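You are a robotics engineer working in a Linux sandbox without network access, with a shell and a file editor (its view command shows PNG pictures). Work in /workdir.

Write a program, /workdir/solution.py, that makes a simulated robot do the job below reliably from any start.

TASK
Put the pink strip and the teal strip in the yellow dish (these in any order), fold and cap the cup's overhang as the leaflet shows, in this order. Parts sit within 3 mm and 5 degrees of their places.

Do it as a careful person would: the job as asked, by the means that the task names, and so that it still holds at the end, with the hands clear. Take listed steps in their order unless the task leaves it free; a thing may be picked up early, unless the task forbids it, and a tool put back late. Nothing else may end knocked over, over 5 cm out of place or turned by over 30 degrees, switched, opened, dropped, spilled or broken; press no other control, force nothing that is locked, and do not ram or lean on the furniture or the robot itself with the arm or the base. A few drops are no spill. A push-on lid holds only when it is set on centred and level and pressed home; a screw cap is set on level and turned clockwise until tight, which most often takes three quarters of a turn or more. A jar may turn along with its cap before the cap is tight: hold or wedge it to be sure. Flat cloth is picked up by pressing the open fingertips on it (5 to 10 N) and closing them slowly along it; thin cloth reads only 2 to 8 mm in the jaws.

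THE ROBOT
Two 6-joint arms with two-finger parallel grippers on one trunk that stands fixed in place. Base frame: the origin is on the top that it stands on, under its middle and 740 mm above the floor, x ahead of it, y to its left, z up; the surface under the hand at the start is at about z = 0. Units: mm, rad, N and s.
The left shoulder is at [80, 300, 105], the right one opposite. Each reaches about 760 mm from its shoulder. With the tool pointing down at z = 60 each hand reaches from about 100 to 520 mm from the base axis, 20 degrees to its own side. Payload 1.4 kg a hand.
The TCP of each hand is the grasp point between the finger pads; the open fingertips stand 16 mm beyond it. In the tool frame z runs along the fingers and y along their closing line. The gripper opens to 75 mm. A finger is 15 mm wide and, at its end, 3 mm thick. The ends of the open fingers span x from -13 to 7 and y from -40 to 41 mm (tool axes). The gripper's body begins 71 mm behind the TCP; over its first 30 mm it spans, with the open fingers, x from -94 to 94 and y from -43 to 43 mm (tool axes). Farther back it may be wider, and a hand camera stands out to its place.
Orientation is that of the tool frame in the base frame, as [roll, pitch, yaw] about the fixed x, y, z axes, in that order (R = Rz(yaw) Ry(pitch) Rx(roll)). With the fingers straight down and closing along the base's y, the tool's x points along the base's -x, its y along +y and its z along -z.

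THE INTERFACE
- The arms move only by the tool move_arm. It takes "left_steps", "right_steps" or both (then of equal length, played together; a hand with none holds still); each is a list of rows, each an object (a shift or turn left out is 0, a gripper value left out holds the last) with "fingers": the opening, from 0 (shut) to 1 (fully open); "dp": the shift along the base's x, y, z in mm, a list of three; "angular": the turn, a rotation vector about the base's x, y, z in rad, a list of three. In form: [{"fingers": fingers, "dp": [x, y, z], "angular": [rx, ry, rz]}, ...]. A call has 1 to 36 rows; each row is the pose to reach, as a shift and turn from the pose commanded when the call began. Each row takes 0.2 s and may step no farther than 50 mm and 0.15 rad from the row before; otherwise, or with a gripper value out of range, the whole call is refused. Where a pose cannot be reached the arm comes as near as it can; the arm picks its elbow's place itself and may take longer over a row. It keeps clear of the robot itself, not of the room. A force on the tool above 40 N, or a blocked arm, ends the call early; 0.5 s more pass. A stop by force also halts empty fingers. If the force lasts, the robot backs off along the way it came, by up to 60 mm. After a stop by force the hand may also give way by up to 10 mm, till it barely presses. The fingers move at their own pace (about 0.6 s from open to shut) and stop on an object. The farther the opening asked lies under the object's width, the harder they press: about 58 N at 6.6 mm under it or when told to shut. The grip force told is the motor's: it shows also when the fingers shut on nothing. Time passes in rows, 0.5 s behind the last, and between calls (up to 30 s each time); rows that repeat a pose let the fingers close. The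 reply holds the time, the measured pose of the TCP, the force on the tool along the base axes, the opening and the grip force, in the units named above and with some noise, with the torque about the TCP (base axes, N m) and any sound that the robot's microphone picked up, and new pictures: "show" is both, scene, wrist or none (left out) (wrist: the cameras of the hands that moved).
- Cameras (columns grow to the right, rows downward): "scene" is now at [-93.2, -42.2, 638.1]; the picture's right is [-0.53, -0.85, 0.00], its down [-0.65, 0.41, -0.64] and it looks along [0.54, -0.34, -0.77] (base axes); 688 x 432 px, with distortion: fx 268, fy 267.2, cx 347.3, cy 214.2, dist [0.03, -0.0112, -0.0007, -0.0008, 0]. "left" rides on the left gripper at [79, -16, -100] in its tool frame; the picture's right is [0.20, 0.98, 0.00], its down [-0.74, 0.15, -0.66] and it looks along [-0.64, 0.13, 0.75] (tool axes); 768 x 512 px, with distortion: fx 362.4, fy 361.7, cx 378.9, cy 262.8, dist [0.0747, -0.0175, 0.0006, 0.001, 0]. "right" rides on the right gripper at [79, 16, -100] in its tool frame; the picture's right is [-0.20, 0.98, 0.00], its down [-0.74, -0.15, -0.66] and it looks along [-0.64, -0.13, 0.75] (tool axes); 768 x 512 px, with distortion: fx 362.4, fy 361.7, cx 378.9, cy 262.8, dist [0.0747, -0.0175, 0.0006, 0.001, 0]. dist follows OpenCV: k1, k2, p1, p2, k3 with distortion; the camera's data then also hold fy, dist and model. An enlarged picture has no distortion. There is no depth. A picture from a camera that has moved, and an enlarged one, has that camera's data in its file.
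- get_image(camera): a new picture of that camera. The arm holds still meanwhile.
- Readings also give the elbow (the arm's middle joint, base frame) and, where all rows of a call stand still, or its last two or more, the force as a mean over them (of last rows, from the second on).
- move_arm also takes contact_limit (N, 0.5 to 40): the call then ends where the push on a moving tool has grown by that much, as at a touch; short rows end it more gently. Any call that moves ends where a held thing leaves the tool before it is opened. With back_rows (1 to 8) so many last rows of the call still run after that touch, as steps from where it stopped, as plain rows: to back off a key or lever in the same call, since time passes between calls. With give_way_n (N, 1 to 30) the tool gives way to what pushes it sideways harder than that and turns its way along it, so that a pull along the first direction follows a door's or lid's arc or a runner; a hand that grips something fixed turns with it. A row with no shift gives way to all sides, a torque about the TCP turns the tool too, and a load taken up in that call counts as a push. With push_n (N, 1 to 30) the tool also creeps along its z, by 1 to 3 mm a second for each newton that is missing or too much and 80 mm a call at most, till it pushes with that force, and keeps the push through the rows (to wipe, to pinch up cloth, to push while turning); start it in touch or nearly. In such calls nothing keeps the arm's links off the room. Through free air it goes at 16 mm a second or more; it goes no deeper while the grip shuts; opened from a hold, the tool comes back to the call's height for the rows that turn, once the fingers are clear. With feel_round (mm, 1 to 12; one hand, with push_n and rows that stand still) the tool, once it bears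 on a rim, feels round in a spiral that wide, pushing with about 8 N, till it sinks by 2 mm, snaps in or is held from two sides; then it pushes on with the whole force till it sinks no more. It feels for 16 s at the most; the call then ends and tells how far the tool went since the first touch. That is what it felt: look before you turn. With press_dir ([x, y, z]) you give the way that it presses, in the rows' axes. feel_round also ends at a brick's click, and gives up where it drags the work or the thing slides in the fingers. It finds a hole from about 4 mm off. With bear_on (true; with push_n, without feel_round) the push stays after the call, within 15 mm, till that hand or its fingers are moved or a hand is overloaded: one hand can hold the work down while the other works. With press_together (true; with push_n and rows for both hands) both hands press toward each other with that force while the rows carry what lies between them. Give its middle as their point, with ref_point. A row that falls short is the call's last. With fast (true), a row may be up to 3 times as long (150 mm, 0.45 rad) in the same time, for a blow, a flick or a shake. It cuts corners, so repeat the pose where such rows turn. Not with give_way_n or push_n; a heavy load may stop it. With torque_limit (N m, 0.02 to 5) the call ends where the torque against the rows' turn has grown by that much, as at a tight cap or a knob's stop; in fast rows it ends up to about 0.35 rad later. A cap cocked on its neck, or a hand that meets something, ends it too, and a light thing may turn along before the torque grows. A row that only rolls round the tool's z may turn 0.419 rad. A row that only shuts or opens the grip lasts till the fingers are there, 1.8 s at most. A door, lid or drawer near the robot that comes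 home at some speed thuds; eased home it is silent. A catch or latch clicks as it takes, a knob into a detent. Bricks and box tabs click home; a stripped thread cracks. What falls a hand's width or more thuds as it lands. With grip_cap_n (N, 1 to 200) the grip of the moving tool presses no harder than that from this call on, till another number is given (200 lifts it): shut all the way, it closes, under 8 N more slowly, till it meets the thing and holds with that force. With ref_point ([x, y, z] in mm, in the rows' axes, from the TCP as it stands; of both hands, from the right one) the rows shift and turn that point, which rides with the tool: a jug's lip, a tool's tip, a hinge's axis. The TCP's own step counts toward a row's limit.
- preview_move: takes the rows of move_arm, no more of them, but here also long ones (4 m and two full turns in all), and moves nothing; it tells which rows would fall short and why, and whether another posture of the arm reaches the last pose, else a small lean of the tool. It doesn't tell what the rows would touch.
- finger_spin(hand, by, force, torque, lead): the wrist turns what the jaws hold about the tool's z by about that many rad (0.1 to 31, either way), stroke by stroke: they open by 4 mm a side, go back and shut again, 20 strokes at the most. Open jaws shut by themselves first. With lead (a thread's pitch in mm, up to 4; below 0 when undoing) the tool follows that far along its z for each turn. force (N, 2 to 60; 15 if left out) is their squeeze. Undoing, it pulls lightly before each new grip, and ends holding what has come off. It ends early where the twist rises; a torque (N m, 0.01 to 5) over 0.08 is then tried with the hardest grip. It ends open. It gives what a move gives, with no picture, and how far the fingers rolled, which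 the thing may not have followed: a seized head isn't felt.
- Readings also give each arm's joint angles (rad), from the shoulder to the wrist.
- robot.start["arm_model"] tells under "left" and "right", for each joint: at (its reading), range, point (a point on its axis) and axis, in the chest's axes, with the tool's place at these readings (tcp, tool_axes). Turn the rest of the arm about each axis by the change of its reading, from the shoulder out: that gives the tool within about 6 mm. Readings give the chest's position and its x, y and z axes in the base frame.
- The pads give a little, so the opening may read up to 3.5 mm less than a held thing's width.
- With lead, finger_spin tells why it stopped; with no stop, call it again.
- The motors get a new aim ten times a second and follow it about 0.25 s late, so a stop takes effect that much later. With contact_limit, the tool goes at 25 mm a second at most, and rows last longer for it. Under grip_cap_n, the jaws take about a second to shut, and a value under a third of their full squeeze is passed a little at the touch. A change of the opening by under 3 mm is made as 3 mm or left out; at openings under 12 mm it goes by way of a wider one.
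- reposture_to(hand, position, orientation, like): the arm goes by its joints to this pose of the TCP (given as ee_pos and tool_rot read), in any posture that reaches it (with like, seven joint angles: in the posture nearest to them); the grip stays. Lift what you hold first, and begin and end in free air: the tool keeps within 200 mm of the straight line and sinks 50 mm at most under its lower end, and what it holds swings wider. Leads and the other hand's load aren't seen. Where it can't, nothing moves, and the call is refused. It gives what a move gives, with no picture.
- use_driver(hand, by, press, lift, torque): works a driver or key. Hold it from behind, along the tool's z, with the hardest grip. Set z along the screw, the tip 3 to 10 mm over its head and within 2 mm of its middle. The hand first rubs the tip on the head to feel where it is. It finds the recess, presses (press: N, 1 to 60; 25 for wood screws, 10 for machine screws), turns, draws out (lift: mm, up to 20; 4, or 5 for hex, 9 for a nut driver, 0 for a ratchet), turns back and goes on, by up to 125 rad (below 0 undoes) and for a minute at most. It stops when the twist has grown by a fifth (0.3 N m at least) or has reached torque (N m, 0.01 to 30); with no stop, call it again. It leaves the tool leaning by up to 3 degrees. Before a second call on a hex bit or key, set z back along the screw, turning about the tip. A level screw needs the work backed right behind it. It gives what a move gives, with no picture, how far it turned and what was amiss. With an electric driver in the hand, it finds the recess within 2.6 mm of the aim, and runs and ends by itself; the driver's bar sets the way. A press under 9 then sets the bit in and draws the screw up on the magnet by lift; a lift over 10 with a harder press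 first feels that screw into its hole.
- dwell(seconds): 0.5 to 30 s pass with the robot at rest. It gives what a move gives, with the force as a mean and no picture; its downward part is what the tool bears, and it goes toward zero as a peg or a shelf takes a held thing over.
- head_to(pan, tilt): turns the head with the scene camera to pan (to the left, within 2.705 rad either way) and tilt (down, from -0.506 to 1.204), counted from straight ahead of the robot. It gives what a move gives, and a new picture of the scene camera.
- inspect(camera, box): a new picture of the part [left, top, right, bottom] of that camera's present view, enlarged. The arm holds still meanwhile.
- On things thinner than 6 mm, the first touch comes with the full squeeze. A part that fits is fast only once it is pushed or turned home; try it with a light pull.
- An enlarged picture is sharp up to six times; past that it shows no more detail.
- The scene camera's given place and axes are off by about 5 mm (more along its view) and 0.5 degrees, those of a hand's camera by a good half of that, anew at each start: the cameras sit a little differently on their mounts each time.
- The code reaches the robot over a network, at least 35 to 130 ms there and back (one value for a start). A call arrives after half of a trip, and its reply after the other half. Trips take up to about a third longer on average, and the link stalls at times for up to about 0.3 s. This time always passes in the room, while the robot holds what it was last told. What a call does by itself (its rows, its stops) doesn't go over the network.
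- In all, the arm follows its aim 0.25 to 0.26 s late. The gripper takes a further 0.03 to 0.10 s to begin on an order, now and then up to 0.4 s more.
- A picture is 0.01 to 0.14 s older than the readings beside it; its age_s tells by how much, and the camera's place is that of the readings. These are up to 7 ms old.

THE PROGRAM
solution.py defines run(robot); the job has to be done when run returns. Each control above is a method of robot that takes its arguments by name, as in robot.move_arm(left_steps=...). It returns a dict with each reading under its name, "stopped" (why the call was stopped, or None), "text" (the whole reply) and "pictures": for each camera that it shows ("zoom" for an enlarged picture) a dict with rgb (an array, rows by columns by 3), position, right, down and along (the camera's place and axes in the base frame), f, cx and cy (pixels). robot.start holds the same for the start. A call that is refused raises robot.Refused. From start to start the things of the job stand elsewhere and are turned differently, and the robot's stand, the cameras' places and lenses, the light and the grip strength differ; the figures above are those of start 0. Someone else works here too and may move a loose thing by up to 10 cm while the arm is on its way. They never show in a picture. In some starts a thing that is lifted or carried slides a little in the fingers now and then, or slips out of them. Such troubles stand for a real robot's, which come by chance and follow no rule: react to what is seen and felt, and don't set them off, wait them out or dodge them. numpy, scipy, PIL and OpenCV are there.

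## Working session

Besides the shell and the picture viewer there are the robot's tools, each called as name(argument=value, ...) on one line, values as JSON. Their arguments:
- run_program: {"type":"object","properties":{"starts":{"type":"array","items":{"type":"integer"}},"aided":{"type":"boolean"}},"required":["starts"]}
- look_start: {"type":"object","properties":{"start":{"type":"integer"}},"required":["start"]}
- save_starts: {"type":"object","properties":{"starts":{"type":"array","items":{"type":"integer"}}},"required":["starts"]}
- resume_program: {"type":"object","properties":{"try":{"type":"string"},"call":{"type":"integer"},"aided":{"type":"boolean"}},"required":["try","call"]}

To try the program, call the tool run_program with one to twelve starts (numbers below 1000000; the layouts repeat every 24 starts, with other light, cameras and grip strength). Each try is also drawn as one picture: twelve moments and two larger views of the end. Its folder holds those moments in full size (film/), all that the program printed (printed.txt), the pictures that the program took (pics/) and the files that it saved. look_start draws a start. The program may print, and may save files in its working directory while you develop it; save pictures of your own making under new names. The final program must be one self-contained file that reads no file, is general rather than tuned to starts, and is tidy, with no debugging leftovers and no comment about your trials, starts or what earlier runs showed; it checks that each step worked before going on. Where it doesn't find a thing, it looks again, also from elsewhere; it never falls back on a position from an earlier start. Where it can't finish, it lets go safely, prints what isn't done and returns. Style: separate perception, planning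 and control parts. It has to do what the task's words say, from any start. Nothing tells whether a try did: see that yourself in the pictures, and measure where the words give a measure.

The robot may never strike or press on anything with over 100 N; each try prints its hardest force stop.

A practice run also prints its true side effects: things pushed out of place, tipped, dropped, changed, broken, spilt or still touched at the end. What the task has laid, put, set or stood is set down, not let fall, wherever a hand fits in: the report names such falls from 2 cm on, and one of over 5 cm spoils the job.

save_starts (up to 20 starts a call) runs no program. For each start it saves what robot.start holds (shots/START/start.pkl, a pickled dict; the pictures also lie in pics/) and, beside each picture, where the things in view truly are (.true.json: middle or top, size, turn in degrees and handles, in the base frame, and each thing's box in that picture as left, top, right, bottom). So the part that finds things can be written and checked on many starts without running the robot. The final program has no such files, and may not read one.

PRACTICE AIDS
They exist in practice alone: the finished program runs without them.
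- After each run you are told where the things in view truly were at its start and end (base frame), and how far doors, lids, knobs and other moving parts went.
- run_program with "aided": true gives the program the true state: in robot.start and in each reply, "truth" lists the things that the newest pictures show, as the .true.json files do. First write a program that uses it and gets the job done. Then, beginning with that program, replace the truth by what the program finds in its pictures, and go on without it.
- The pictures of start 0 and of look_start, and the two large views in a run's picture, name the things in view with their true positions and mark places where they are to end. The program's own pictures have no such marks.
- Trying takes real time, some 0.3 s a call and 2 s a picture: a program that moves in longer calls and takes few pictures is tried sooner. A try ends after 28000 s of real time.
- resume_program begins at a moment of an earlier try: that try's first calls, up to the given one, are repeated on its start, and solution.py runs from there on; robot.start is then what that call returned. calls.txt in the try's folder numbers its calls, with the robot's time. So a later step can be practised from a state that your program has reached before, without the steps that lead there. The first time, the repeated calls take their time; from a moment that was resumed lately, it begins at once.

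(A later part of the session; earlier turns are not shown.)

View /workdir/view/s.png

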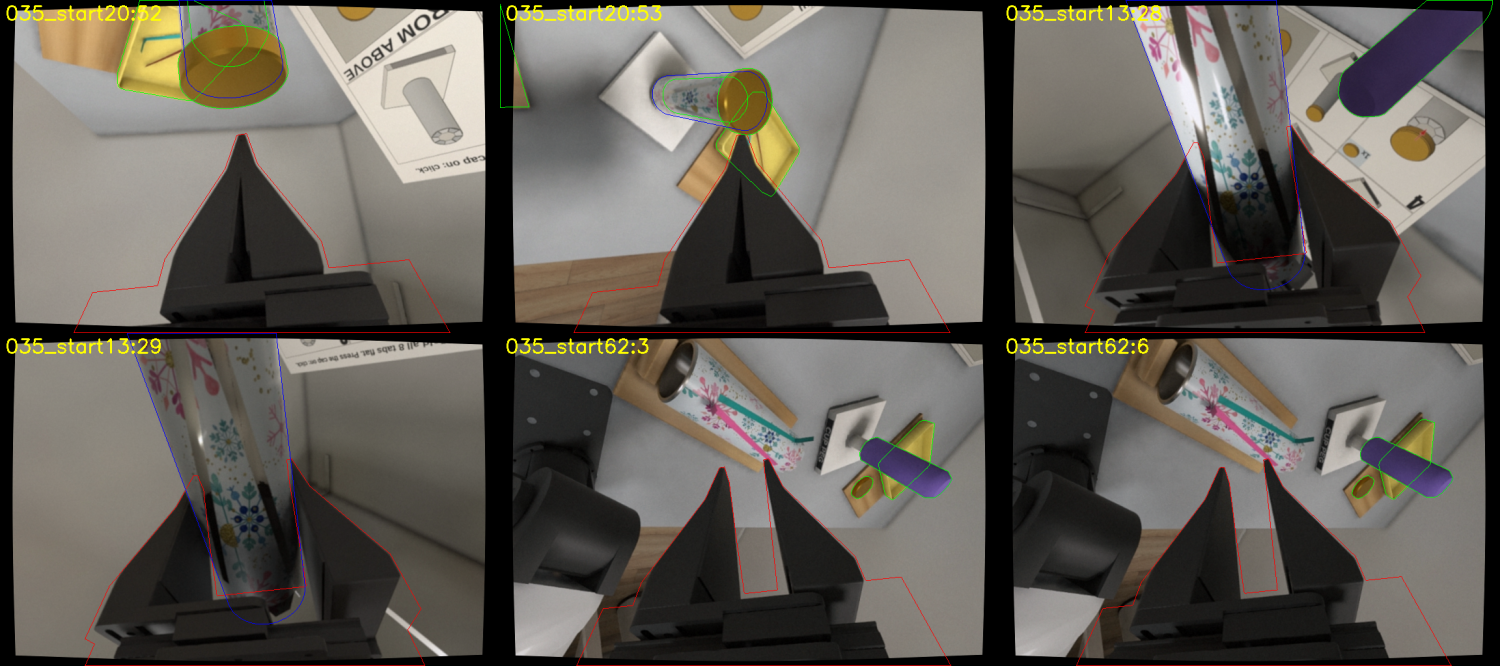

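```bash
cd /workdir && export PYTHONPATH=$PYTHONPATH:dev && cat dev/show.py dev/load.py dev/replay.py dev/redo.py | cut -c1-250; grep "pic " runs/035_start13/log.txt | head -n 22 | cut -c1-170
```

```text
import sys; sys.path.insert(0,'/workdir/dev')
from pe import *
def unplain(d):
    w = object.__new__(World); w.__dict__.update(d, frames={k: (a, Pose(p, R)) for k, (a, p, R) in d['frames'].items()}, reading=Pose(*d['reading'])); w.cov = np.pad(w.cov, (0, 6 * len(World.SLOTS) - len(w.cov))); return w
def get(S,k,which='after'):
    s=S[k]; return unplain(s[which]),Picture(s['shot'],s['white'])
if __name__=='__main__':
    # show.py RUN cols k...   (k: index, 'b' suffix = before, 'r' = raw)
    S=load(sys.argv[1]); cols=int(sys.argv[2]); ims=[]
    for a in sys.argv[3:]:
        k=int(a.rstrip('br'))
        if 'after' not in S[k] or a.endswith('r'): im=S[k]['shot']['rgb'].copy()
        else: im=draw(*get(S,k,'before' if a.endswith('b') else 'after'))
        cv2.putText(im,a,(8,30),0,1,(255,255,0),2); ims.append(im)
    sheet('s.png',ims,cols,min(768,1600//cols))
import pickle, cv2, numpy as np, glob
def load(run):
    S = pickle.load(open(f'/workdir/runs/{run}/shots.pkl', 'rb'))
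    for s in S: s['shot'] = dict(s['shot'], rgb=cv2.imdecode(s['shot']['rgb'], 1))
    return S
def sheet(name, imgs, cols=4, width=480):
    ims = [cv2.resize(i, (width, int(width * i.shape[0] / i.shape[1])), interpolation=cv2.INTER_AREA) for i in imgs]
    h = max(i.shape[0] for i in ims); ims = [np.vstack([i, np.zeros((h - i.shape[0], width, 3), np.uint8)]) for i in ims]
    while len(ims) % cols: ims.append(np.zeros_like(ims[0]))
    cv2.imwrite('/workdir/view/' + name, np.vstack([np.hstack(ims[k:k + cols]) for k in range(0, len(ims), cols)])[..., ::-1])
def G():
    g = {}; exec(''.join(open(f).read() for f in sorted(glob.glob('/workdir/src/*.py'))), g); return g
import sys; sys.path.insert(0,'/workdir/dev')
from pe import *
import time
def err(w,T):
    o=''
    for n in ('rest','peg','dish','cap'):
        if n in w.frames and NAMES[n] in T:
            p=w.pose(n); t=T[NAMES[n]]; o+=' %s %s'%(n,(p.p[:2]-t['centre'][:2]).round())
            if n in('rest','dish'): o+='%+.0f'%((np.arctan2(p.R[1,0],p.R[0,0])/DEG-t['yaw']+90)%180-90)
            if n=='cap': o+=' z%+.1f t%.0f/%d'%(p((0,0,6))[2]-t['centre'][2],np.arccos(p.R[2,2])/DEG,t['tilt'])
    return o
def replay(run,verbose=True):
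    S=load(run); w=world0(S[0]); white=white_of(S[0]['shot'],w.pose('camera')); out=[]
    for k,s in enumerate(S):
        feed(w,s); pic=Picture(s['shot'],white); t=time.time()
        if k<2: w=with_fingertips(w,pic)
        w0=w; w,seen,missed=observed(w,pic)
        if verbose is True or verbose and (missed or k==len(S)-1 or set(w.things())-set(w0.things())): print(k,'%.1fs'%(time.time()-t),' '.join(sorted(seen)),'MISSED %s'%missed if missed else '','|',err(w,S[-1]['truth']),'| dq',w.error(w.motors)/DEG)
        out.append((w.copy(),pic,seen,missed))
    return S,out
if __name__=='__main__':
    S,out=replay(sys.argv[1],True if len(sys.argv)<3 else 2)
    sheet('s.png',[draw(w,p) for w,p,_,_ in out])
"""redo.py RUN [k0 k1]: replays the logged pictures through the present perception, from the logged belief at k0"""
import sys; sys.path.insert(0,'/workdir/dev')
from show import *
def redo(run,k0=None,k1=None,quiet=False):
    S=load(run); ks=[k for k in range(len(S)) if 'before' in S[k] and (k0 is None or k0<=k<=k1)]; w=None; res={}
    for k in ks:
        b,pic=get(S,k,'before')
        if w is None or set(b.frames)-set(w.frames) or any(b.frames[n][0]!=w.frames[n][0] for n in b.frames) or set(w.frames)-set(b.frames)&{'pink','teal'}: w=b
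        else: w.follow(b.motors,b.reading,b.opening)
        w0=w; w,seen,missed=observed(w,pic); o=''
        for n in w.things():
            sh,ag=agreement(w,pic,n) if n!='cup' else (1,1)
            if n in seen or n in missed:
                d,t=(w0.pose('tool').inv()*w0.pose(n)).gap(w.pose('tool').inv()*w.pose(n)) if n in w0.frames else (-1,0)
                o+=' %s%s(%.1f,%.1f|%d,%d)'%('!'*(n in missed),n,d,t/DEG,sh*100,ag*100)
                if n=='cap': o+='z%.1f t%.1f'%(w.pose(n).p[2],np.arccos(w.pose(n).R[2,2])/DEG)
        if not quiet: print(k,o)
        res[k]=(w.copy(),pic,seen,missed)
    return S,res
if __name__=='__main__': redo(sys.argv[1],*map(int,sys.argv[2:]))
    pic 0 #0 
    pic 1 #4 dish(new) cap(new)[-2. -6. -0.] 
    pic 2 #7 dish(4.6,1.4) cap(5.7,0.8)[ 9. -6. -2.] peg(new)[ 6. -3.] rest(new)[20. -4.] pink(new) teal(new) 
    pic 3 #9 dish(2.6,0.2)[ 7. -7.] cap(3.3,0.5)[ 8. -9. -2.] 
    pic 4 #11 dish(6.7,0.4) rest(15.0,0.5)[ 1. -5.] pink(8.1,0.6) teal(8.1,0.9) 
    pic 5 #13 peg(9.4,0.5)[ 4. -4.] rest(3.2,0.6)[ 5. -9.] pink(4.0,0.5) teal(3.7,0.8) 
    pic 6 #15 peg(2.7,0.2)[ 5. -6.] rest(1.0,0.4)[ 5. -9.] pink(1.3,0.4) teal(1.4,0.5) 
    pic 7 #17 peg(0.8,0.2)[ 5. -7.] rest(0.9,0.2)[ 5. -8.] pink(1.5,0.4) teal(0.5,0.2) 
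    pic 8 #19 peg(0.1,0.0)[ 5. -7.] rest(0.4,0.1)[ 5. -8.] pink(1.1,0.2) MISSED {'teal'}
    pic 9 #22 peg(1.8,0.2)[ 5. -7.] rest(0.6,0.3)[ 4. -8.] pink(0.8,2.2) teal(0.9,0.5) MISSED {'cup'}
    pic 10 #24 dish(8.4,0.8)[-5. -1.] pink(0.3,1.9) 
    pic 11 #26 pink(0.1,0.9) 
    pic 12 #31 
    pic 13 #33 peg(7.3,0.7)[ 4. -6.] rest(5.1,0.7)[ 4. -8.] MISSED {'cup'}
    pic 14 #35 peg(3.7,0.6)[ 5. -6.] teal(2.3,0.2) MISSED {'cup'}
    pic 15 #37 peg(0.4,0.1)[ 5. -6.] teal(0.2,0.2) MISSED {'cup'}
    pic 16 #39 peg(3.4,0.3)[ 5. -6.] teal(2.3,0.3) MISSED {'cup'}
    pic 17 #41 peg(1.6,0.2)[ 5. -6.] teal(1.2,0.1) MISSED {'cup'}
    pic 18 #44 peg(1.8,0.1)[ 4. -6.] teal(1.9,0.6) MISSED {'cup'}
    pic 19 #46 dish(9.1,1.5)[-3. -1.] teal(0.1,0.2) 
    pic 20 #48 cap(8.1,3.2)[ 1. -1. -0.] teal(0.0,0.5) 
    pic 21 #54 
```

```bash
cd /workdir; ls; wc -l src/*.py; cat build.sh; cat src/i_job.py
```

```text
__pycache__
build.sh
dev
exp
lg.sh
mk.sh
pics
runs
shots
solution.py
src
start0
view
  123 src/a_geom.py
  106 src/b_kin.py
   87 src/c_shapes.py
  106 src/d_vision.py
  181 src/e_belief.py
  350 src/f_find.py
  293 src/g_plan.py
  150 src/h_control.py
  318 src/i_job.py
 1714 total
#!/bin/bash
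# usage: build.sh [exp/x.py [runs/NNN_startS/state_TAG.pkl]]   (no argument: the final program)
cd /workdir
if [ -z "$1" ]; then cat src/*.py > solution.py; else cat src/*.py dev/hooks.py $1 > solution.py
python3 - "$2" >> solution.py <<'PY'
import sys,base64,zlib,pickle
if sys.argv[1]:
    b=open(sys.argv[1],'rb').read(); print('STATE =',base64.b64encode(zlib.compress(b))); print('resume at call',pickle.loads(b)['n'],file=sys.stderr)
else: print('STATE = None')
PY
fi
python3 -m py_compile solution.py


# ================================================================ the job

SEARCH_SPOTS = ((450, 20), (230, 25), (680, 10), (700, 22), (330, 15), (580, 0), (200, 50), (520, 30), (760, 5))  # range, bearing
TRIES = 4


class Job:
    def __init__(self, robot):
        self.arm = Arm(robot)
        self.white = white_of(robot.start["pictures"]["right"], self.world.pose("camera"))
        self.picture = Picture(robot.start["pictures"]["right"], self.white)
        self.board_home = None

    @property
    def world(self):
        return self.arm.world

    # ---- looking

    def look(self, wanted=None):
        """Take a picture into the belief, and tell the things that it showed."""
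        self.picture = Picture(self.arm.shoot(), self.white)
        self.arm.world, seen, self.missed = observed(self.world, self.picture, wanted)
        return seen

    def go(self, pose, opening=None):
        """Travel to a pose, setting the fingers on the way."""
        for _ in range(3):
            if self.arm.travel(pose, Space(self.world, max(self.world.opening, opening or 0)), opening):
                return True
        return False

    def view(self, target, distance, wanted=None):
        """Look at a point from about this distance."""
        for pose in itertools.islice(Space(self.world, self.world.opening).viewpoints(target, distance), 3):
            if self.go(pose):
                return self.look(wanted)
        return set()

    def search(self, name):
        """Look over the table till a thing shows."""
        spots = [ARM_BASE + reach * heading(angle * DEG) for reach, angle in SEARCH_SPOTS]
        if name in self.world.frames:
            spots.insert(0, self.world.pose(name).p)
        if not any(name in self.view(spot, distance, name) for distance in (440, 330) for spot in spots):
            raise GiveUp(f"the {name} is nowhere to be seen")

    def examine(self, name, distance):
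        """Make sure from nearby where a thing is."""
        for attempt in range(TRIES):
            middle = self.world.pose(name)(np.vstack(PIECES[name]).mean(axis=0))
            if name in self.view(middle, distance + 25 * attempt, name):
                return
            self.search(name)
        raise GiveUp(f"the {name} cannot be made out from nearby")

    def survey(self):
        """Find how the camera sits on the hand, rise straight up, and find the things."""
        self.arm.world = observed(with_fingertips(self.world, self.picture), self.picture)[0]
        start, space = self.arm.tool, Space(self.world, FULL_OPENING)
        for height in np.linspace(start.p[2], 290, 4)[1:]:
            poses = [Pose([*start.p[:2], height], tool_axes(0, lean)) for lean in degrees(0, 80, 5)]
            self.arm.slide([next(pose for pose in poses if space.joints(pose) is not None)], step=25)
        self.picture = Picture(self.arm.shoot(), self.white)
        self.arm.world = observed(with_fingertips(self.world, self.picture), self.picture)[0]
        self.arm.grip(STRIP_OPENING)
        for reach, angle in SEARCH_SPOTS[:3]:
            self.view(ARM_BASE + reach * heading(angle * DEG), 440)
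        for name in ("peg", "rest", "dish", "cap"):
            if name not in self.world.frames:
                self.search(name)

    # ---- taking things

    def reach(self, name, grasp, opening, standoffs):
        """Bring the open fingers to a grasp (in a thing's frame), looking again at each standoff on the way in."""
        def goal(standoff):
            return backed(self.world.pose(name) * grasp, standoff)

        if not self.go(goal(standoffs[0]), opening):
            return False
        for standoff in (*standoffs, 0, 0, 0):
            expected = goal(0)
            if not self.look(name) & {name, *self.world.chain(name)[1:2]} or expected.gap(goal(0))[0] > 20:
                break
            if self.arm.tool.gap(goal(0))[0] < 2.2:
                return True
            if not self.arm.settle(goal(standoff), 3 if standoff else 1.5, step=6):
                break
        else:
            return True
        self.back_off(standoffs[0])
        return False

    def back_off(self, distance):
        """Draw the hand back along its fingers, or else upward."""
        space, tool = Space(self.world, self.world.opening), self.arm.tool
        poses = (backed(tool, distance), backed(tool, distance / 2).shifted(distance / 2 * UP), raised(tool, distance))
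        self.arm.slide([next((pose for pose in poses if space.joints(pose) is not None), poses[-1])])

    def take(self, name, grasp, opening, standoffs, squeeze):
        """Grasp a thing. If the fingers miss it, open them and draw back."""
        if grasp is None or not self.reach(name, grasp, opening, standoffs):
            return False
        if not self.arm.seize(name, grasp.p, squeeze):
            self.arm.grip(opening)
            self.back_off(standoffs[0])
        return self.arm.load is not None

    def move(self, name, pick, put):
        """Pick a thing up and put it in its place, trying each again where it fails."""
        for _ in range(2 * TRIES):
            try:
                if (self.arm.load or pick(name)) and put(name):
                    return
            except Dropped:
                self.arm.load = None
                self.world.forget(name)
                self.look()
                raise GiveUp(f"the {name} was dropped")
        raise GiveUp(f"the {name} could not be put in its place")

    # ---- the strips

    def pick_strip(self, name):
        self.examine("rest", 270)
        if not self.take(name, next(strip_holds(Space(self.world, STRIP_OPENING), name), None), STRIP_OPENING, (35, 14), 200):
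            return False
        self.arm.slide([self.arm.tool.shifted(30 * UP)], step=8)
        self.look()
        return True

    def put_strip(self, name):
        self.examine("dish", 330)
        expected, place = self.world.pose("dish"), strip_place(Space(self.world, 14), name)
        if place is None or not self.go(raised(place, 45)):
            return False
        self.look()
        place = strip_place(Space(self.world, 14), name, place)
        if "dish" in self.missed or expected.gap(self.world.pose("dish"))[0] > 25 or place is None:
            return False
        if not (self.arm.slide([raised(place, 40)]) and self.arm.settle(place, 3, step=6)):
            self.arm.slide([raised(place, 45)])
            return False
        self.arm.release(14)
        self.world.forget(name)
        self.arm.slide([raised(place, 70)])
        self.look()
        return True

    # ---- the cup

    def pick_cup(self, name):
        self.examine("rest", 270)
        away = 5 * self.world.pose("cup").R[:, 2]
        if not self.take(name, next(cup_holds(Space(self.world, FULL_OPENING)), None), FULL_OPENING, (55, 25), 200):
            return False
        self.arm.slide([self.arm.tool.shifted(35 * UP + away)], step=8)
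        self.look()
        return True

    def put_cup(self, name):
        space = Space(self.world, self.world.opening)
        turn = turn_at_peg(space, self.world.frames[name][1], CUP_WAY)
        if turn is None:
            raise GiveUp("the peg is out of reach")

        def at(height):
            return over_peg(self.world, self.world.frames[name][1], turn, height)

        view = next(peg_views(space, turn), None)
        if view is None or not self.go(view) or "peg" not in self.look("peg"):
            self.examine("peg", 330)
        if not self.go(at(CUP_WAY[0])):
            return False
        self.look()
        self.arm.settle(at(CUP_WAY[0]))
        self.arm.slide([at(height) for height in CUP_WAY[1:]], contact_limit=10)
        self.look()
        cup = self.world.pose("cup")
        if cup.p[2] > CUP_ON_PEG + 10:
            self.arm.slide([at(height) for height in CUP_WAY[::-1] if height > cup.p[2]])
            return False
        self.arm.release(FULL_OPENING)
        seat = Pose(self.world.pose("peg").p + CUP_ON_PEG * UP, turn_onto(cup.R[:, 2], UP) @ cup.R)
        self.world.place("cup", "peg", self.world.pose("peg").inv() * seat, spread((1.2, 1.2, 0.2), (0.6, 0.6, 2)))
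        self.back_off(70)
        self.look()
        return True

    # ---- the tabs

    def fold_tab(self, angle, axes, deeper):
        """Push a tab over and press it flat. False if it is not heard to click."""
        clicks = self.arm.sounds.count("click")
        self.arm.slide(tab_stroke(self.world.pose("cup"), angle, axes)[:1])
        self.look()
        self.arm.slide(tab_stroke(self.world.pose("cup"), angle, axes, deeper), step=4)
        return self.arm.sounds.count("click") > clicks

    def fold_tabs(self):
        axes = folding_axes(Space(self.world, 0))
        if axes is None or not self.go(tab_stroke(self.world.pose("cup"), 0, axes)[-1].shifted(15 * UP), 0):
            raise GiveUp("the tabs are out of reach")
        self.arm.sounds, standing = [], [*TAB_ANGLES[::2], *TAB_ANGLES[1::2]]
        for deeper in (0, 2, 4):
            standing = [angle for angle in standing if not self.fold_tab(angle, axes, deeper)]
            if self.arm.sounds.count("click") >= len(TAB_ANGLES):
                return
        raise GiveUp("not all tabs are folded")

    # ---- the board

    def find_board(self):
        """Find the board, which lies under the dish."""
        if "board" not in self.view(self.world.pose("dish")((-20, -70, 0)), 400, "board"):
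            self.search("board")

    def come_to_board(self, plan, opening):
        """Bring the fingers down at the board, and tell the rest of the way that plan(space) gives."""
        way = plan(Space(self.world, opening))
        if way is None or not self.go(way[0], opening):
            return None
        self.look("board")
        way = plan(Space(self.world, opening))
        return way[1:] if way and self.arm.slide([way[1].shifted(8 * UP), way[1]], step=4) else None

    def draw_board(self, distance):
        """Draw the board nearer, and with it the cap."""
        self.find_board()
        self.board_home = self.board_home or self.world.pose("board")
        way = self.come_to_board(lambda space: board_pull(space, 15 + 1.2 * distance), BOARD_OPENING)
        if way:
            self.arm.drag(way, BOARD_FORCE)
            for name, share in (("cap", 1), ("dish", 0.6)):
                pose = self.world.pose(name)
                self.world.place(name, None, pose.shifted(share * distance * unit(way[-1].p - way[-2].p)), FIRST_SPREAD[name] / 3)
        self.world.forget("board")

    def return_board(self):
        """Push the board back to where it was."""
        for _ in range(TRIES if self.board_home else 0):
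            self.find_board()
            if self.world.pose("board").gap(self.board_home)[0] < 25:
                return
            way = self.come_to_board(lambda space: board_push(space, self.board_home), 0)
            if way:
                self.arm.slide(way, step=4)
                self.back_off(40)
                self.world.loosen("dish", FIRST_SPREAD["dish"] / 3)
            self.world.forget("board")

    # ---- the cap

    def pick_cap(self, name):
        self.examine(name, 240)
        grasp = next(cap_holds(Space(self.world, CAP_OPENING)), None)
        if grasp is None:
            self.draw_board(np.clip(np.linalg.norm(self.world.pose(name).p - ARM_BASE) - CAP_RANGE, 10, 60))
        if not self.take(name, grasp, CAP_OPENING, (40, 18), 25):
            return False
        self.arm.slide([raised(self.arm.tool, 40)], step=8)
        self.look()
        return True

    def put_cap(self, name):
        turn = turn_at_peg(Space(self.world, self.world.opening), self.world.frames[name][1], CAP_WAY)
        if turn is None:
            raise GiveUp("the cup is out of reach")

        def at(height):
            aside = (self.world.pose("cup")(CUP_HALF * UP) - self.world.pose("peg").p) * [1, 1, 0]
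            return over_peg(self.world, self.world.frames[name][1], turn, FOOT_HEIGHT + height).shifted(aside)

        if not self.go(at(20)):
            return False
        if not ("cup" in self.look() and self.arm.settle(at(8), step=4)):
            return False
        self.look()
        self.arm.sounds = []
        self.arm.slide([at(-CAP_SKIRT - 1)], step=2)
        self.arm.release(FULL_OPENING)
        self.world.rehang(name, "cup", spread((3, 3, 2), (6, 6, 0)))
        self.back_off(50)
        return self.press_cap()

    def press_cap(self):
        """Press the cap home with the closed fingertips, if it lies centred and level. False unless it snaps."""
        for force in CAP_FORCES:
            pose = cap_press(Space(self.world, 0))
            if pose is None or not self.go(pose.shifted(25 * UP), 0):
                break
            if not ({"cap", "cup"} <= self.look() and cap_seated(self.world)):
                break
            pose = cap_press(Space(self.world, 0)) or pose
            self.arm.slide([pose.shifted(8 * UP), pose], step=4)
            self.arm.press(pose, force)
            self.arm.slide([pose.shifted(25 * UP)])
            if "snap" in self.arm.sounds:
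                self.look()
                return True
        return False


def run(robot):
    job = Job(robot)
    try:
        job.survey()
        for name in STRIPS:
            job.move(name, job.pick_strip, job.put_strip)
        job.move("cup", job.pick_cup, job.put_cup)
        job.fold_tabs()
        job.move("cap", job.pick_cap, job.put_cap)
        job.return_board()
    except GiveUp as reason:
        print("Not done:", reason)
```

```bash
cd /workdir; cat src/f_find.py
```

```text
# ================================================================ perception: finding and following things

TABLE_LOW, TABLE_HIGH = np.array([120.0, -390.0]), np.array([900.0, 20.0])  # where things are looked for
STANDS_AT = {"peg": 0.0, "rest": 0.0, "dish": BOARD_TOP, "cap": BOARD_TOP, "board": 0.0}
FIRST_SPREAD = {"peg": spread((60, 60, 0.1), 0.05), "cap": spread((60, 60, 2.5), (8, 8, 0)),
                **dict.fromkeys(("rest", "dish", "board"), spread((60, 60, 0.1), (0.05, 0.05, 20)))}
SLIDE_SPREAD = {"cup": spread(2.5, 3), "cap": spread((1.5, 1.5, 3), (5, 5, 0)), **dict.fromkeys(STRIPS, spread((3, 0.3, 3), (2, 10, 2)))}
PRINT_SHAPE, PRINT_STEP, PATCH = (320, 170), 0.5, 28  # the cup's print is kept as a map with 0.5 mm a cell


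def white_of(shot, camera):
    """The camera's colour cast, from the grey table top."""
    picture = Picture(shot, np.ones(3))
    spots = corners(np.arange(150, 650, 8), np.arange(-360, -100, 8), (0,))
    pixels = picture.pixels(camera.inv()(spots))
    colours = picture.colours_at(pixels[picture.holds(picture.frame, pixels)])
    colours = colours[(colours.min(axis=1) > 60) & (colours.min(axis=1) > 0.7 * colours.max(axis=1))]
    return np.median(colours / colours.mean(axis=1, keepdims=True), axis=0) if len(colours) > 50 else np.ones(3)


def grown(mask, radius):
    return cv2.dilate(mask.astype(np.uint8), cv2.getStructuringElement(cv2.MORPH_ELLIPSE, (2 * radius + 1,) * 2)) > 0


def open_view(world, picture, name, margin=8):
    """The pixels in which nothing known stands in front of a thing."""
    def depth(thing):
        return np.inf if thing == "board" else np.linalg.norm(np.vstack(world.seen_from_camera(thing)).mean(axis=0))

    region = picture.frame & ~picture.silhouette(world.seen_from_camera("tool"), margin)
    for other in world.things():
        if other not in world.chain(name) and ({name, "tool"} & set(world.chain(other)) or depth(other) < depth(name)):
            region &= ~picture.silhouette(world.seen_from_camera(other), 2 if other in STRIPS else 4)
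    return region


def agreement(world, picture, name):
    """How much of a thing's expected outline is in view, and how well edges and colour bear it out."""
    shape, region = picture.silhouette(world.seen_from_camera(name)), open_view(world, picture, name)
    rim = grown(shape, 1) & ~shape
    mask = picture.mask(name)
    border = grown(~mask, 2) & (grown(mask, 3) | grown(picture.edges, 1))
    whole = cv2.arcLength(cv2.convexHull(picture.pixels(np.vstack(world.seen_from_camera(name))).astype(np.float32)), True)
    outlined = (rim & region & border).sum() / max((rim & region).sum(), 1)
    coloured = (shape & region & grown(mask, 1)).sum() / max((shape & region).sum(), 1)
    return (rim & region).sum() / max(min(whole, 2500), rim.sum(), 1), min(outlined, coloured * (3 if name == "cap" else 1.3))


def fitted_outlines(world, picture, outlines, widest, noise=0.75, start=None):
    """The belief that brings things' outlines onto the given pixels."""
    outlines = {name: pixels[::1 + len(pixels) // 300] for name, pixels in outlines.items() if len(pixels) > 3}

    def misfit(belief):
        return [np.concatenate(part) for part in zip(*(belief.outline_misfit(picture, *item) for item in outlines.items()))]

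    return world.fitted(misfit, widest, noise, 25 * len(outlines), start) if outlines else world


def followed(world, picture, names, widest=40):
    """The belief after fitting things to the outlines of their colours, near where they are expected."""
    if names == ["cap"]:
        return cap_followed(world, picture)
    fit = world
    for reach in (widest, 8):
        near = {name: open_view(fit, picture, name) & picture.silhouette(fit.seen_from_camera(name), reach) for name in names}
        fit = fitted_outlines(world, picture, {name: picture.outline(picture.mask(name), near[name]) for name in names}, reach, start=fit)
    return fit


def cap_scores(picture, view, shifts, gold, edges):
    """How well the cap, shifted along and tipped about its axes, lays its rims on edges and its wall on its colour."""
    eye = view.inv().p
    ahead, side = np.arctan2(eye[1], eye[0]), np.arccos(CAP_RADIUS / max(np.hypot(*eye[:2]), CAP_RADIUS))
    near, front, ends, far = (np.array([heading(ahead + angle) for angle in angles]) for angles in (
        np.linspace(-side, side, 15), np.linspace(-0.8, 0.8, 9), (-side, side), np.linspace(side, 2 * np.pi - side, 15)))
    turns = Rotation.from_rotvec(np.c_[shifts[:, 3:], np.zeros(len(shifts))]).as_matrix()

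    def mean_of(image, directions, radius, *heights):
        points = np.vstack([radius * directions + height * UP for height in heights])
        pixels = picture.pixels(view(points @ turns.transpose(0, 2, 1) + shifts[:, None, :3]))
        return map_coordinates(image, [pixels[..., 1], pixels[..., 0]], order=1).mean(axis=1)

    steepness = turns[:, :, 2] @ unit(eye - CAP_HEIGHT * UP)  # bare metal loses its colour where it is seen at a graze
    rims = mean_of(edges, near, 29.85, 0, 0, 10.5) * 1.5 + mean_of(edges, near, 28.4, CAP_HEIGHT) / 2 + mean_of(edges, ends, 29.85, 1, 4, 7, 10) + mean_of(edges, far, 28.6, CAP_HEIGHT)
    inside = mean_of(gold, front, 29.85, 2, 5, 8) + np.clip((steepness - 0.37) * 10, -1, 1) * mean_of(gold, far, 18, CAP_HEIGHT) / 2
    outside = mean_of(gold, near, 32, -2) + mean_of(gold, ends, 32.5, 3, 8) + mean_of(gold, far, 32, CAP_HEIGHT + 2)
    return rims + inside - outside / 2


def cap_followed(world, picture):
    """The belief after trying the cap in many likely poses, and then fitting it to the edges round the best."""
    pose, region = world.pose("cap"), open_view(world, picture, "cap", 2)
    slopes = world.slopes("cap", pose([[0, 0, 0]] * 3 + [[0, 1, 0], [-1, 0, 0]]), pose.R.T[[0, 1, 2, 2, 2]])
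    slopes[3:] -= slopes[2]
    firmness = np.linalg.inv(slopes @ world.cov @ slopes.T + 1e-6 * np.eye(5))
    shift, cov = np.zeros(5), 2.5 * np.linalg.inv(firmness + np.diag(spread(8, 10)[:5] ** -2))
    gold, edges = (picture.mask("cap") - 0.5) * region, (np.tanh(picture.contrast / 0.35) - 0.2) * region
    random = np.random.default_rng(0)
    for blur in (4, 3, 2.2, 1.6, 1.2, 0.9, 0.7, 0.7):
        shifts = random.multivariate_normal(shift, cov, 1200)
        scores = cap_scores(picture, world.view_of("cap"), shifts, *(cv2.GaussianBlur(image, (0, 0), blur) for image in (gold, edges)))
        best = shifts[np.argsort(0.01 * ((shifts @ firmness) * shifts).sum(axis=1) - scores)[:60]]
        shift, cov = best.mean(axis=0), 1.8 * np.cov(best.T)
    fit = world.corrected(world.cov @ slopes.T @ firmness @ shift)
    for _ in range(2):
        outline = picture.outline(picture.silhouette(fit.seen_from_camera("cap")), open_view(fit, picture, "cap", 3))
        fit = fitted_outlines(world, picture, {"cap": outline}, 4, 0.6, fit)
    return fit


def with_fingertips(world, picture):
    """The belief after finding the dark fingertips, which tell how the camera sits on the hand."""
    view = world.view_of("tool")
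    tips = [view(corners((-22, 14), (y - 12, y + 12), (-2, 24))) for y in (-world.opening / 2, world.opening / 2)]
    region, value = picture.silhouette(tips), picture.hsv[..., 2]
    dark = value < np.sqrt(np.prod(np.percentile(value[region], (10, 75))))
    return fitted_outlines(world, picture, {"tool": picture.outline(dark, region)}, 20, 0.5)


def on_level(picture, camera, pixels, height):
    """Where pixels' rays meet a level plane."""
    rays = picture.rays(pixels) @ camera.R.T
    return camera.p + rays * (height - camera.p[2]) / np.minimum(rays[..., 2:], -1e-3)


def patches(mask):
    """The largest connected patches of a mask."""
    _, labels, stats, _ = cv2.connectedComponentsWithStats(mask.astype(np.uint8))
    areas = stats[1:, cv2.CC_STAT_AREA]
    return [labels == k + 1 for k in np.argsort(-areas)[:5] if areas[k] > 25]


def rest_by_strips(world, picture):
    """Where the rest may stand, going by the strips on its cup: the teal one lies left of the pink one."""
    strips = [on_level(picture, world.pose("camera"), np.argwhere(patch)[:, ::-1], 75)[:, :2]
              for name in STRIPS for patch in patches(picture.mask(name))[:1]]
    if len(strips) < 2:
        return []
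    pink, teal = (strip.mean(axis=0) for strip in strips)
    x, y = np.linalg.eigh(sum(np.cov(strip.T) for strip in strips))[1][:, 1]
    side = np.sign((teal - pink) @ [-y, x])
    middle = Pose([*(pink + teal) / 2, 0], axis_turn(2, np.arctan2(side * y, side * x) - 0.04))
    return [middle * Pose((along, 0, 0)) for along in (0, -15, 15)]


def searched(world, picture, name):
    """Poses at which a thing's shape covers a patch of its colour, the best first."""
    camera, riders = world.pose("camera"), world.riders(name)
    beneath = () if name == "board" else ("rest", "dish", "board")
    others = [other for other in world.things() if other not in (name, *riders, *beneath)]
    hidden = picture.silhouette(sum((world.seen_from_camera(other) for other in others + ["tool"]), []), 4)
    region = (picture.frame & ~hidden)[::2, ::2]
    mask = picture.mask(name)[::2, ::2] & region
    turns = FIRST_SPREAD[name][5] > 10 * DEG

    def pose_of(x, y, yaw):
        return Pose((x, y, STANDS_AT[name]), axis_turn(2, yaw))

    def overlap(place, patch):
        view = camera.inv() * pose_of(*place)
        shape = picture.silhouette([view(piece) for piece in PIECES[name]], scale=0.5) & region
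        wanted = patch | mask & shape
        if name == "rest" and "cup" in riders:
            shape &= ~picture.silhouette([(view * CUP_ON_REST)(PIECES["cup"][0])], scale=0.5)
        return (shape & wanted).sum() / max((shape | wanted).sum(), 1)

    def climb(place, patch):
        best = overlap(place, patch)
        for size in (24, 12, 6, 3):
            moves = np.diag([size, size, size / 100])[:3 if turns else 2]
            for _ in range(8):
                score, step = max(((overlap(place + move, patch), move) for move in (*moves, *-moves)), key=lambda pair: pair[0])
                if score <= best:
                    break
                best, place = score, place + step
        return best, pose_of(*place[:2], (place[2] + np.pi / 2) % np.pi - np.pi / 2)

    found = []
    for patch in patches(mask):
        height = STANDS_AT[name] + np.vstack(PIECES[name])[:, 2].mean()
        spot = on_level(picture, camera, 2 * np.argwhere(patch).mean(axis=0)[::-1], height)
        if on_table(spot) and unit(camera.p - spot)[2] > 0.2:
            found += [climb(np.r_[spot[:2], yaw], patch) for yaw in (degrees(-60, 60, 40) if turns else [0.0])]
    return [pose for score, pose in sorted(found, key=lambda pair: -pair[0]) if score > 0.55]


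def on_table(point):
    return np.all(point[:2] > TABLE_LOW) and np.all(point[:2] < TABLE_HIGH)


def found_anew(world, picture, name):
    """The belief after finding a thing anywhere in the picture; None if it does not show."""
    first = name not in world.frames
    strips = [strip for strip in STRIPS if name == "rest" and (first or strip in world.riders(name))]
    poses = rest_by_strips(world, picture) if len(strips) == 2 else []
    if not (first and strips):
        poses += searched(world, picture, name)[:3]
    best, found = 0.72, None
    for pose in poses:
        fit = world.copy()
        fit.place(name, None, pose, FIRST_SPREAD[name])
        if first and strips:
            fit.place("cup", "rest", CUP_ON_REST, spread((0.3, 0.3, 1.5), (0.2, 0.2, 3)))
            for strip in strips:
                fit.place(strip, "cup", STRIP_SHAPES[strip].on_cup, spread(0.5, 0.7))
        fit = followed(fit, picture, [*strips, name], 30 if strips else 14)
        shown, shares = np.transpose([agreement(fit, picture, member) for member in (*strips, name)])
        whole = shown[-1] > (0.3 if name in ("rest", "board") else 0.55) and (not first or np.all(shown[:-1] > 0.7))
        if whole and on_table(fit.pose(name).p) and shares.min() > best:
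            best, found = shares.min(), fit
    return found


def cup_surface(rows, columns):
    """Points on the cup's side, from their places in its unrolled print."""
    angle = (np.asarray(columns) - PRINT_SHAPE[1] / 2) * PRINT_STEP / CUP_RADIUS
    return np.stack([CUP_RADIUS * np.cos(angle), CUP_RADIUS * np.sin(angle), (rows - PRINT_SHAPE[0] / 2) * PRINT_STEP], axis=-1)


def unrolled(world, picture):
    """The pattern on the cup's side, laid flat, and where the picture shows it well."""
    view, surface = world.view_of("cup"), cup_surface(*np.indices(PRINT_SHAPE))
    points = view(surface)
    facing = -(unit(points) * ((surface * [1, 1, 0]) @ view.R.T)).sum(axis=-1) / CUP_RADIUS
    pixels = picture.pixels(points)
    shown = (facing > 0.3) & (points[..., 2] < 450 * facing) & picture.holds(open_view(world, picture, "cup"), pixels)
    weight = shown[..., None] * np.ones(3, np.float32)
    shades = cv2.GaussianBlur(np.log(picture.colours_at(pixels) + 12), (0, 0), 1)
    ground = cv2.GaussianBlur(shades * weight, (0, 0), 7) / (cv2.GaussianBlur(weight, (0, 0), 7) + 1e-4)
    return np.clip(shades - ground, -0.4, 0.3) * weight, shown


def peak_of(scores):
    """Where a row of scores is highest, to a part of a step."""
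    k = int(np.clip(np.argmax(scores), 1, len(scores) - 2))
    a, b, c = scores[k - 1:k + 2]
    return k + np.clip((c - a) / max(4 * b - 2 * a - 2 * c, 1e-9), -1, 1)


def print_marks(world, picture, reach):
    """Marks of the cup's remembered print, the pixels at which they show, and how many were in view."""
    (pattern, known), (current, shown) = world.cup_print, unrolled(world, picture)
    current = np.pad(current, ((reach, reach), (reach, reach), (0, 0)))
    places, shifts, tried = [], [], 0
    for row, column in itertools.product(range(0, PRINT_SHAPE[0] - PATCH, 16), range(0, PRINT_SHAPE[1] - PATCH, 14)):
        patch = np.s_[row:row + PATCH, column:column + PATCH]
        if known[patch].mean() > 0.75 and shown[patch].mean() > 0.9 and pattern[patch].std() > 0.06:
            tried += 1
            window = current[row:row + PATCH + 2 * reach, column:column + PATCH + 2 * reach]
            scores = cv2.matchTemplate(window, pattern[patch], cv2.TM_CCOEFF_NORMED)
            if scores.max() > 0.6:
                places.append(np.array([row, column]) + (PATCH - 1) / 2)
                shifts.append([peak_of(scores.max(axis=1)) - reach, peak_of(scores.max(axis=0)) - reach])
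    places, shifts = np.reshape(places, (-1, 2)), np.reshape(shifts, (-1, 2))
    view = world.view_of("cup")
    return cup_surface(*places.T), picture.pixels(view(cup_surface(*(places + shifts).T))), tried


def cup_sides(world, picture):
    """Points on the cup's two straight edges, found within a few pixels of where they are expected."""
    view, region = world.view_of("cup"), open_view(world, picture, "cup")
    eye, steps, found = view.inv().p, np.arange(-4.5, 4.6, 0.5), []
    for side, z in itertools.product((-1, 1), np.arange(-78, 70, 13)):
        angle = np.arctan2(eye[1], eye[0]) + side * np.arccos(CUP_RADIUS / max(np.hypot(*eye[:2]), CUP_RADIUS))
        line = picture.pixels(view(CUP_RADIUS * heading(angle) + np.outer(z + np.arange(0, 13, 0.5), UP)))
        if picture.holds(region, line).all():
            across = unit(line[-1] - line[0])[::-1] * [1, -1]
            colours = picture.colours_at(line[:, None] + steps[:, None] * across)
            strength = np.linalg.norm(np.median(colours[:, 3:] - colours[:, :-3], axis=0), axis=1)
            if strength.max() > 7 and 0 < strength.argmax() < len(strength) - 1:
                found.append(line.mean(axis=0) + (steps[0] + 0.5 * (peak_of(strength) + 1.5)) * across)
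    return np.reshape(found, (-1, 2))


def with_cup(world, picture):
    """The belief after fitting the cup to its print and its sides, how many marks were in view and how many agree."""
    tried = agreeing = 0
    if world.cup_print is not None:
        fit = world
        for reach in (36, 16, 5):
            marks, pixels, tried = print_marks(fit, picture, reach)
            if len(marks) < 5:
                return world, tried, 0
            fit = world.fitted(lambda belief: belief.mark_misfit(picture, "cup", marks, pixels), 90, 1.2, 25, fit)
        agreeing = (np.abs(fit.mark_misfit(picture, "cup", marks, pixels)[0]).reshape(-1, 2).max(axis=1) < 2.5).sum()
        if agreeing < max(5, 0.3 * tried):
            return world, tried, 0
        world = fit
    return fitted_outlines(world, picture, {"cup": cup_sides(world, picture)}, 5, 0.6), tried, agreeing


def remember_print(world, picture):
    """Add what the picture shows of the cup's print to what is known of it."""
    pattern, shown = unrolled(world, picture)
    if world.cup_print is not None:
        old, known = world.cup_print
        pattern, shown = np.where(known[..., None], old, pattern), shown | known
    if shown.mean() > 0.15:
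        world.cup_print = pattern, shown


def tracked(world, picture, name):
    """The belief after fitting a thing near where it is expected. Where that goes badly, it may have slid or been moved."""
    fit, held = followed(world, picture, [name]), name in world.riders("tool")
    shown, share = agreement(fit, picture, name)
    strained = world.surprise(fit, name) > 4
    if (share < 0.85 or strained) and (held or name in STANDS_AT and shown > 0.3):
        loose = world.copy()
        loose.loosen(name, SLIDE_SPREAD[name] if held or world.frames[name][0] else FIRST_SPREAD[name] / 3)
        loose = followed(loose, picture, [name])
        if agreement(loose, picture, name)[1] > (share - 0.02 if strained else max(share + 0.08, 0.85)):
            return loose
    return fit


def observed(world, picture, wanted=None):
    """The belief after a picture, the things that it showed, and those that were not where expected.

    The wanted thing goes first. It, and things that are unknown or missing, are searched in the whole picture.
    """
    seen, missed = set(), set()
    for name in dict.fromkeys([wanted] * (wanted in COLOURS) + ["peg", "dish", "rest", "cap", *STRIPS]):
        if name in world.frames and agreement(world, picture, name)[0] > (0.35 if name == "dish" else 0.15):
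            fit = tracked(world, picture, name)
            shown, share = agreement(fit, picture, name)
            if share > 0.65:
                world = fit
                seen.add(name)
            elif shown > (0.22 if name == "rest" else 0.4):
                missed.add(name)
        sought = name in missed or name not in world.frames or name == wanted and name not in seen
        if sought and name in STANDS_AT and name not in world.riders("tool"):
            fit = found_anew(world, picture, name)
            if fit is not None:
                world = fit
                seen.add(name)
                missed.discard(name)
    if "cup" in world.frames:
        if "cup" in world.riders("tool"):
            world.loosen("cup", SLIDE_SPREAD["cup"])
        world, tried, agreeing = with_cup(world, picture)
        if agreeing:
            seen.add("cup")
        elif tried > 12:
            missed.add("cup")
        if agreeing or world.cup_print is None and seen >= {"rest", *STRIPS}:
            remember_print(world, picture)
    return world, seen, missed
```

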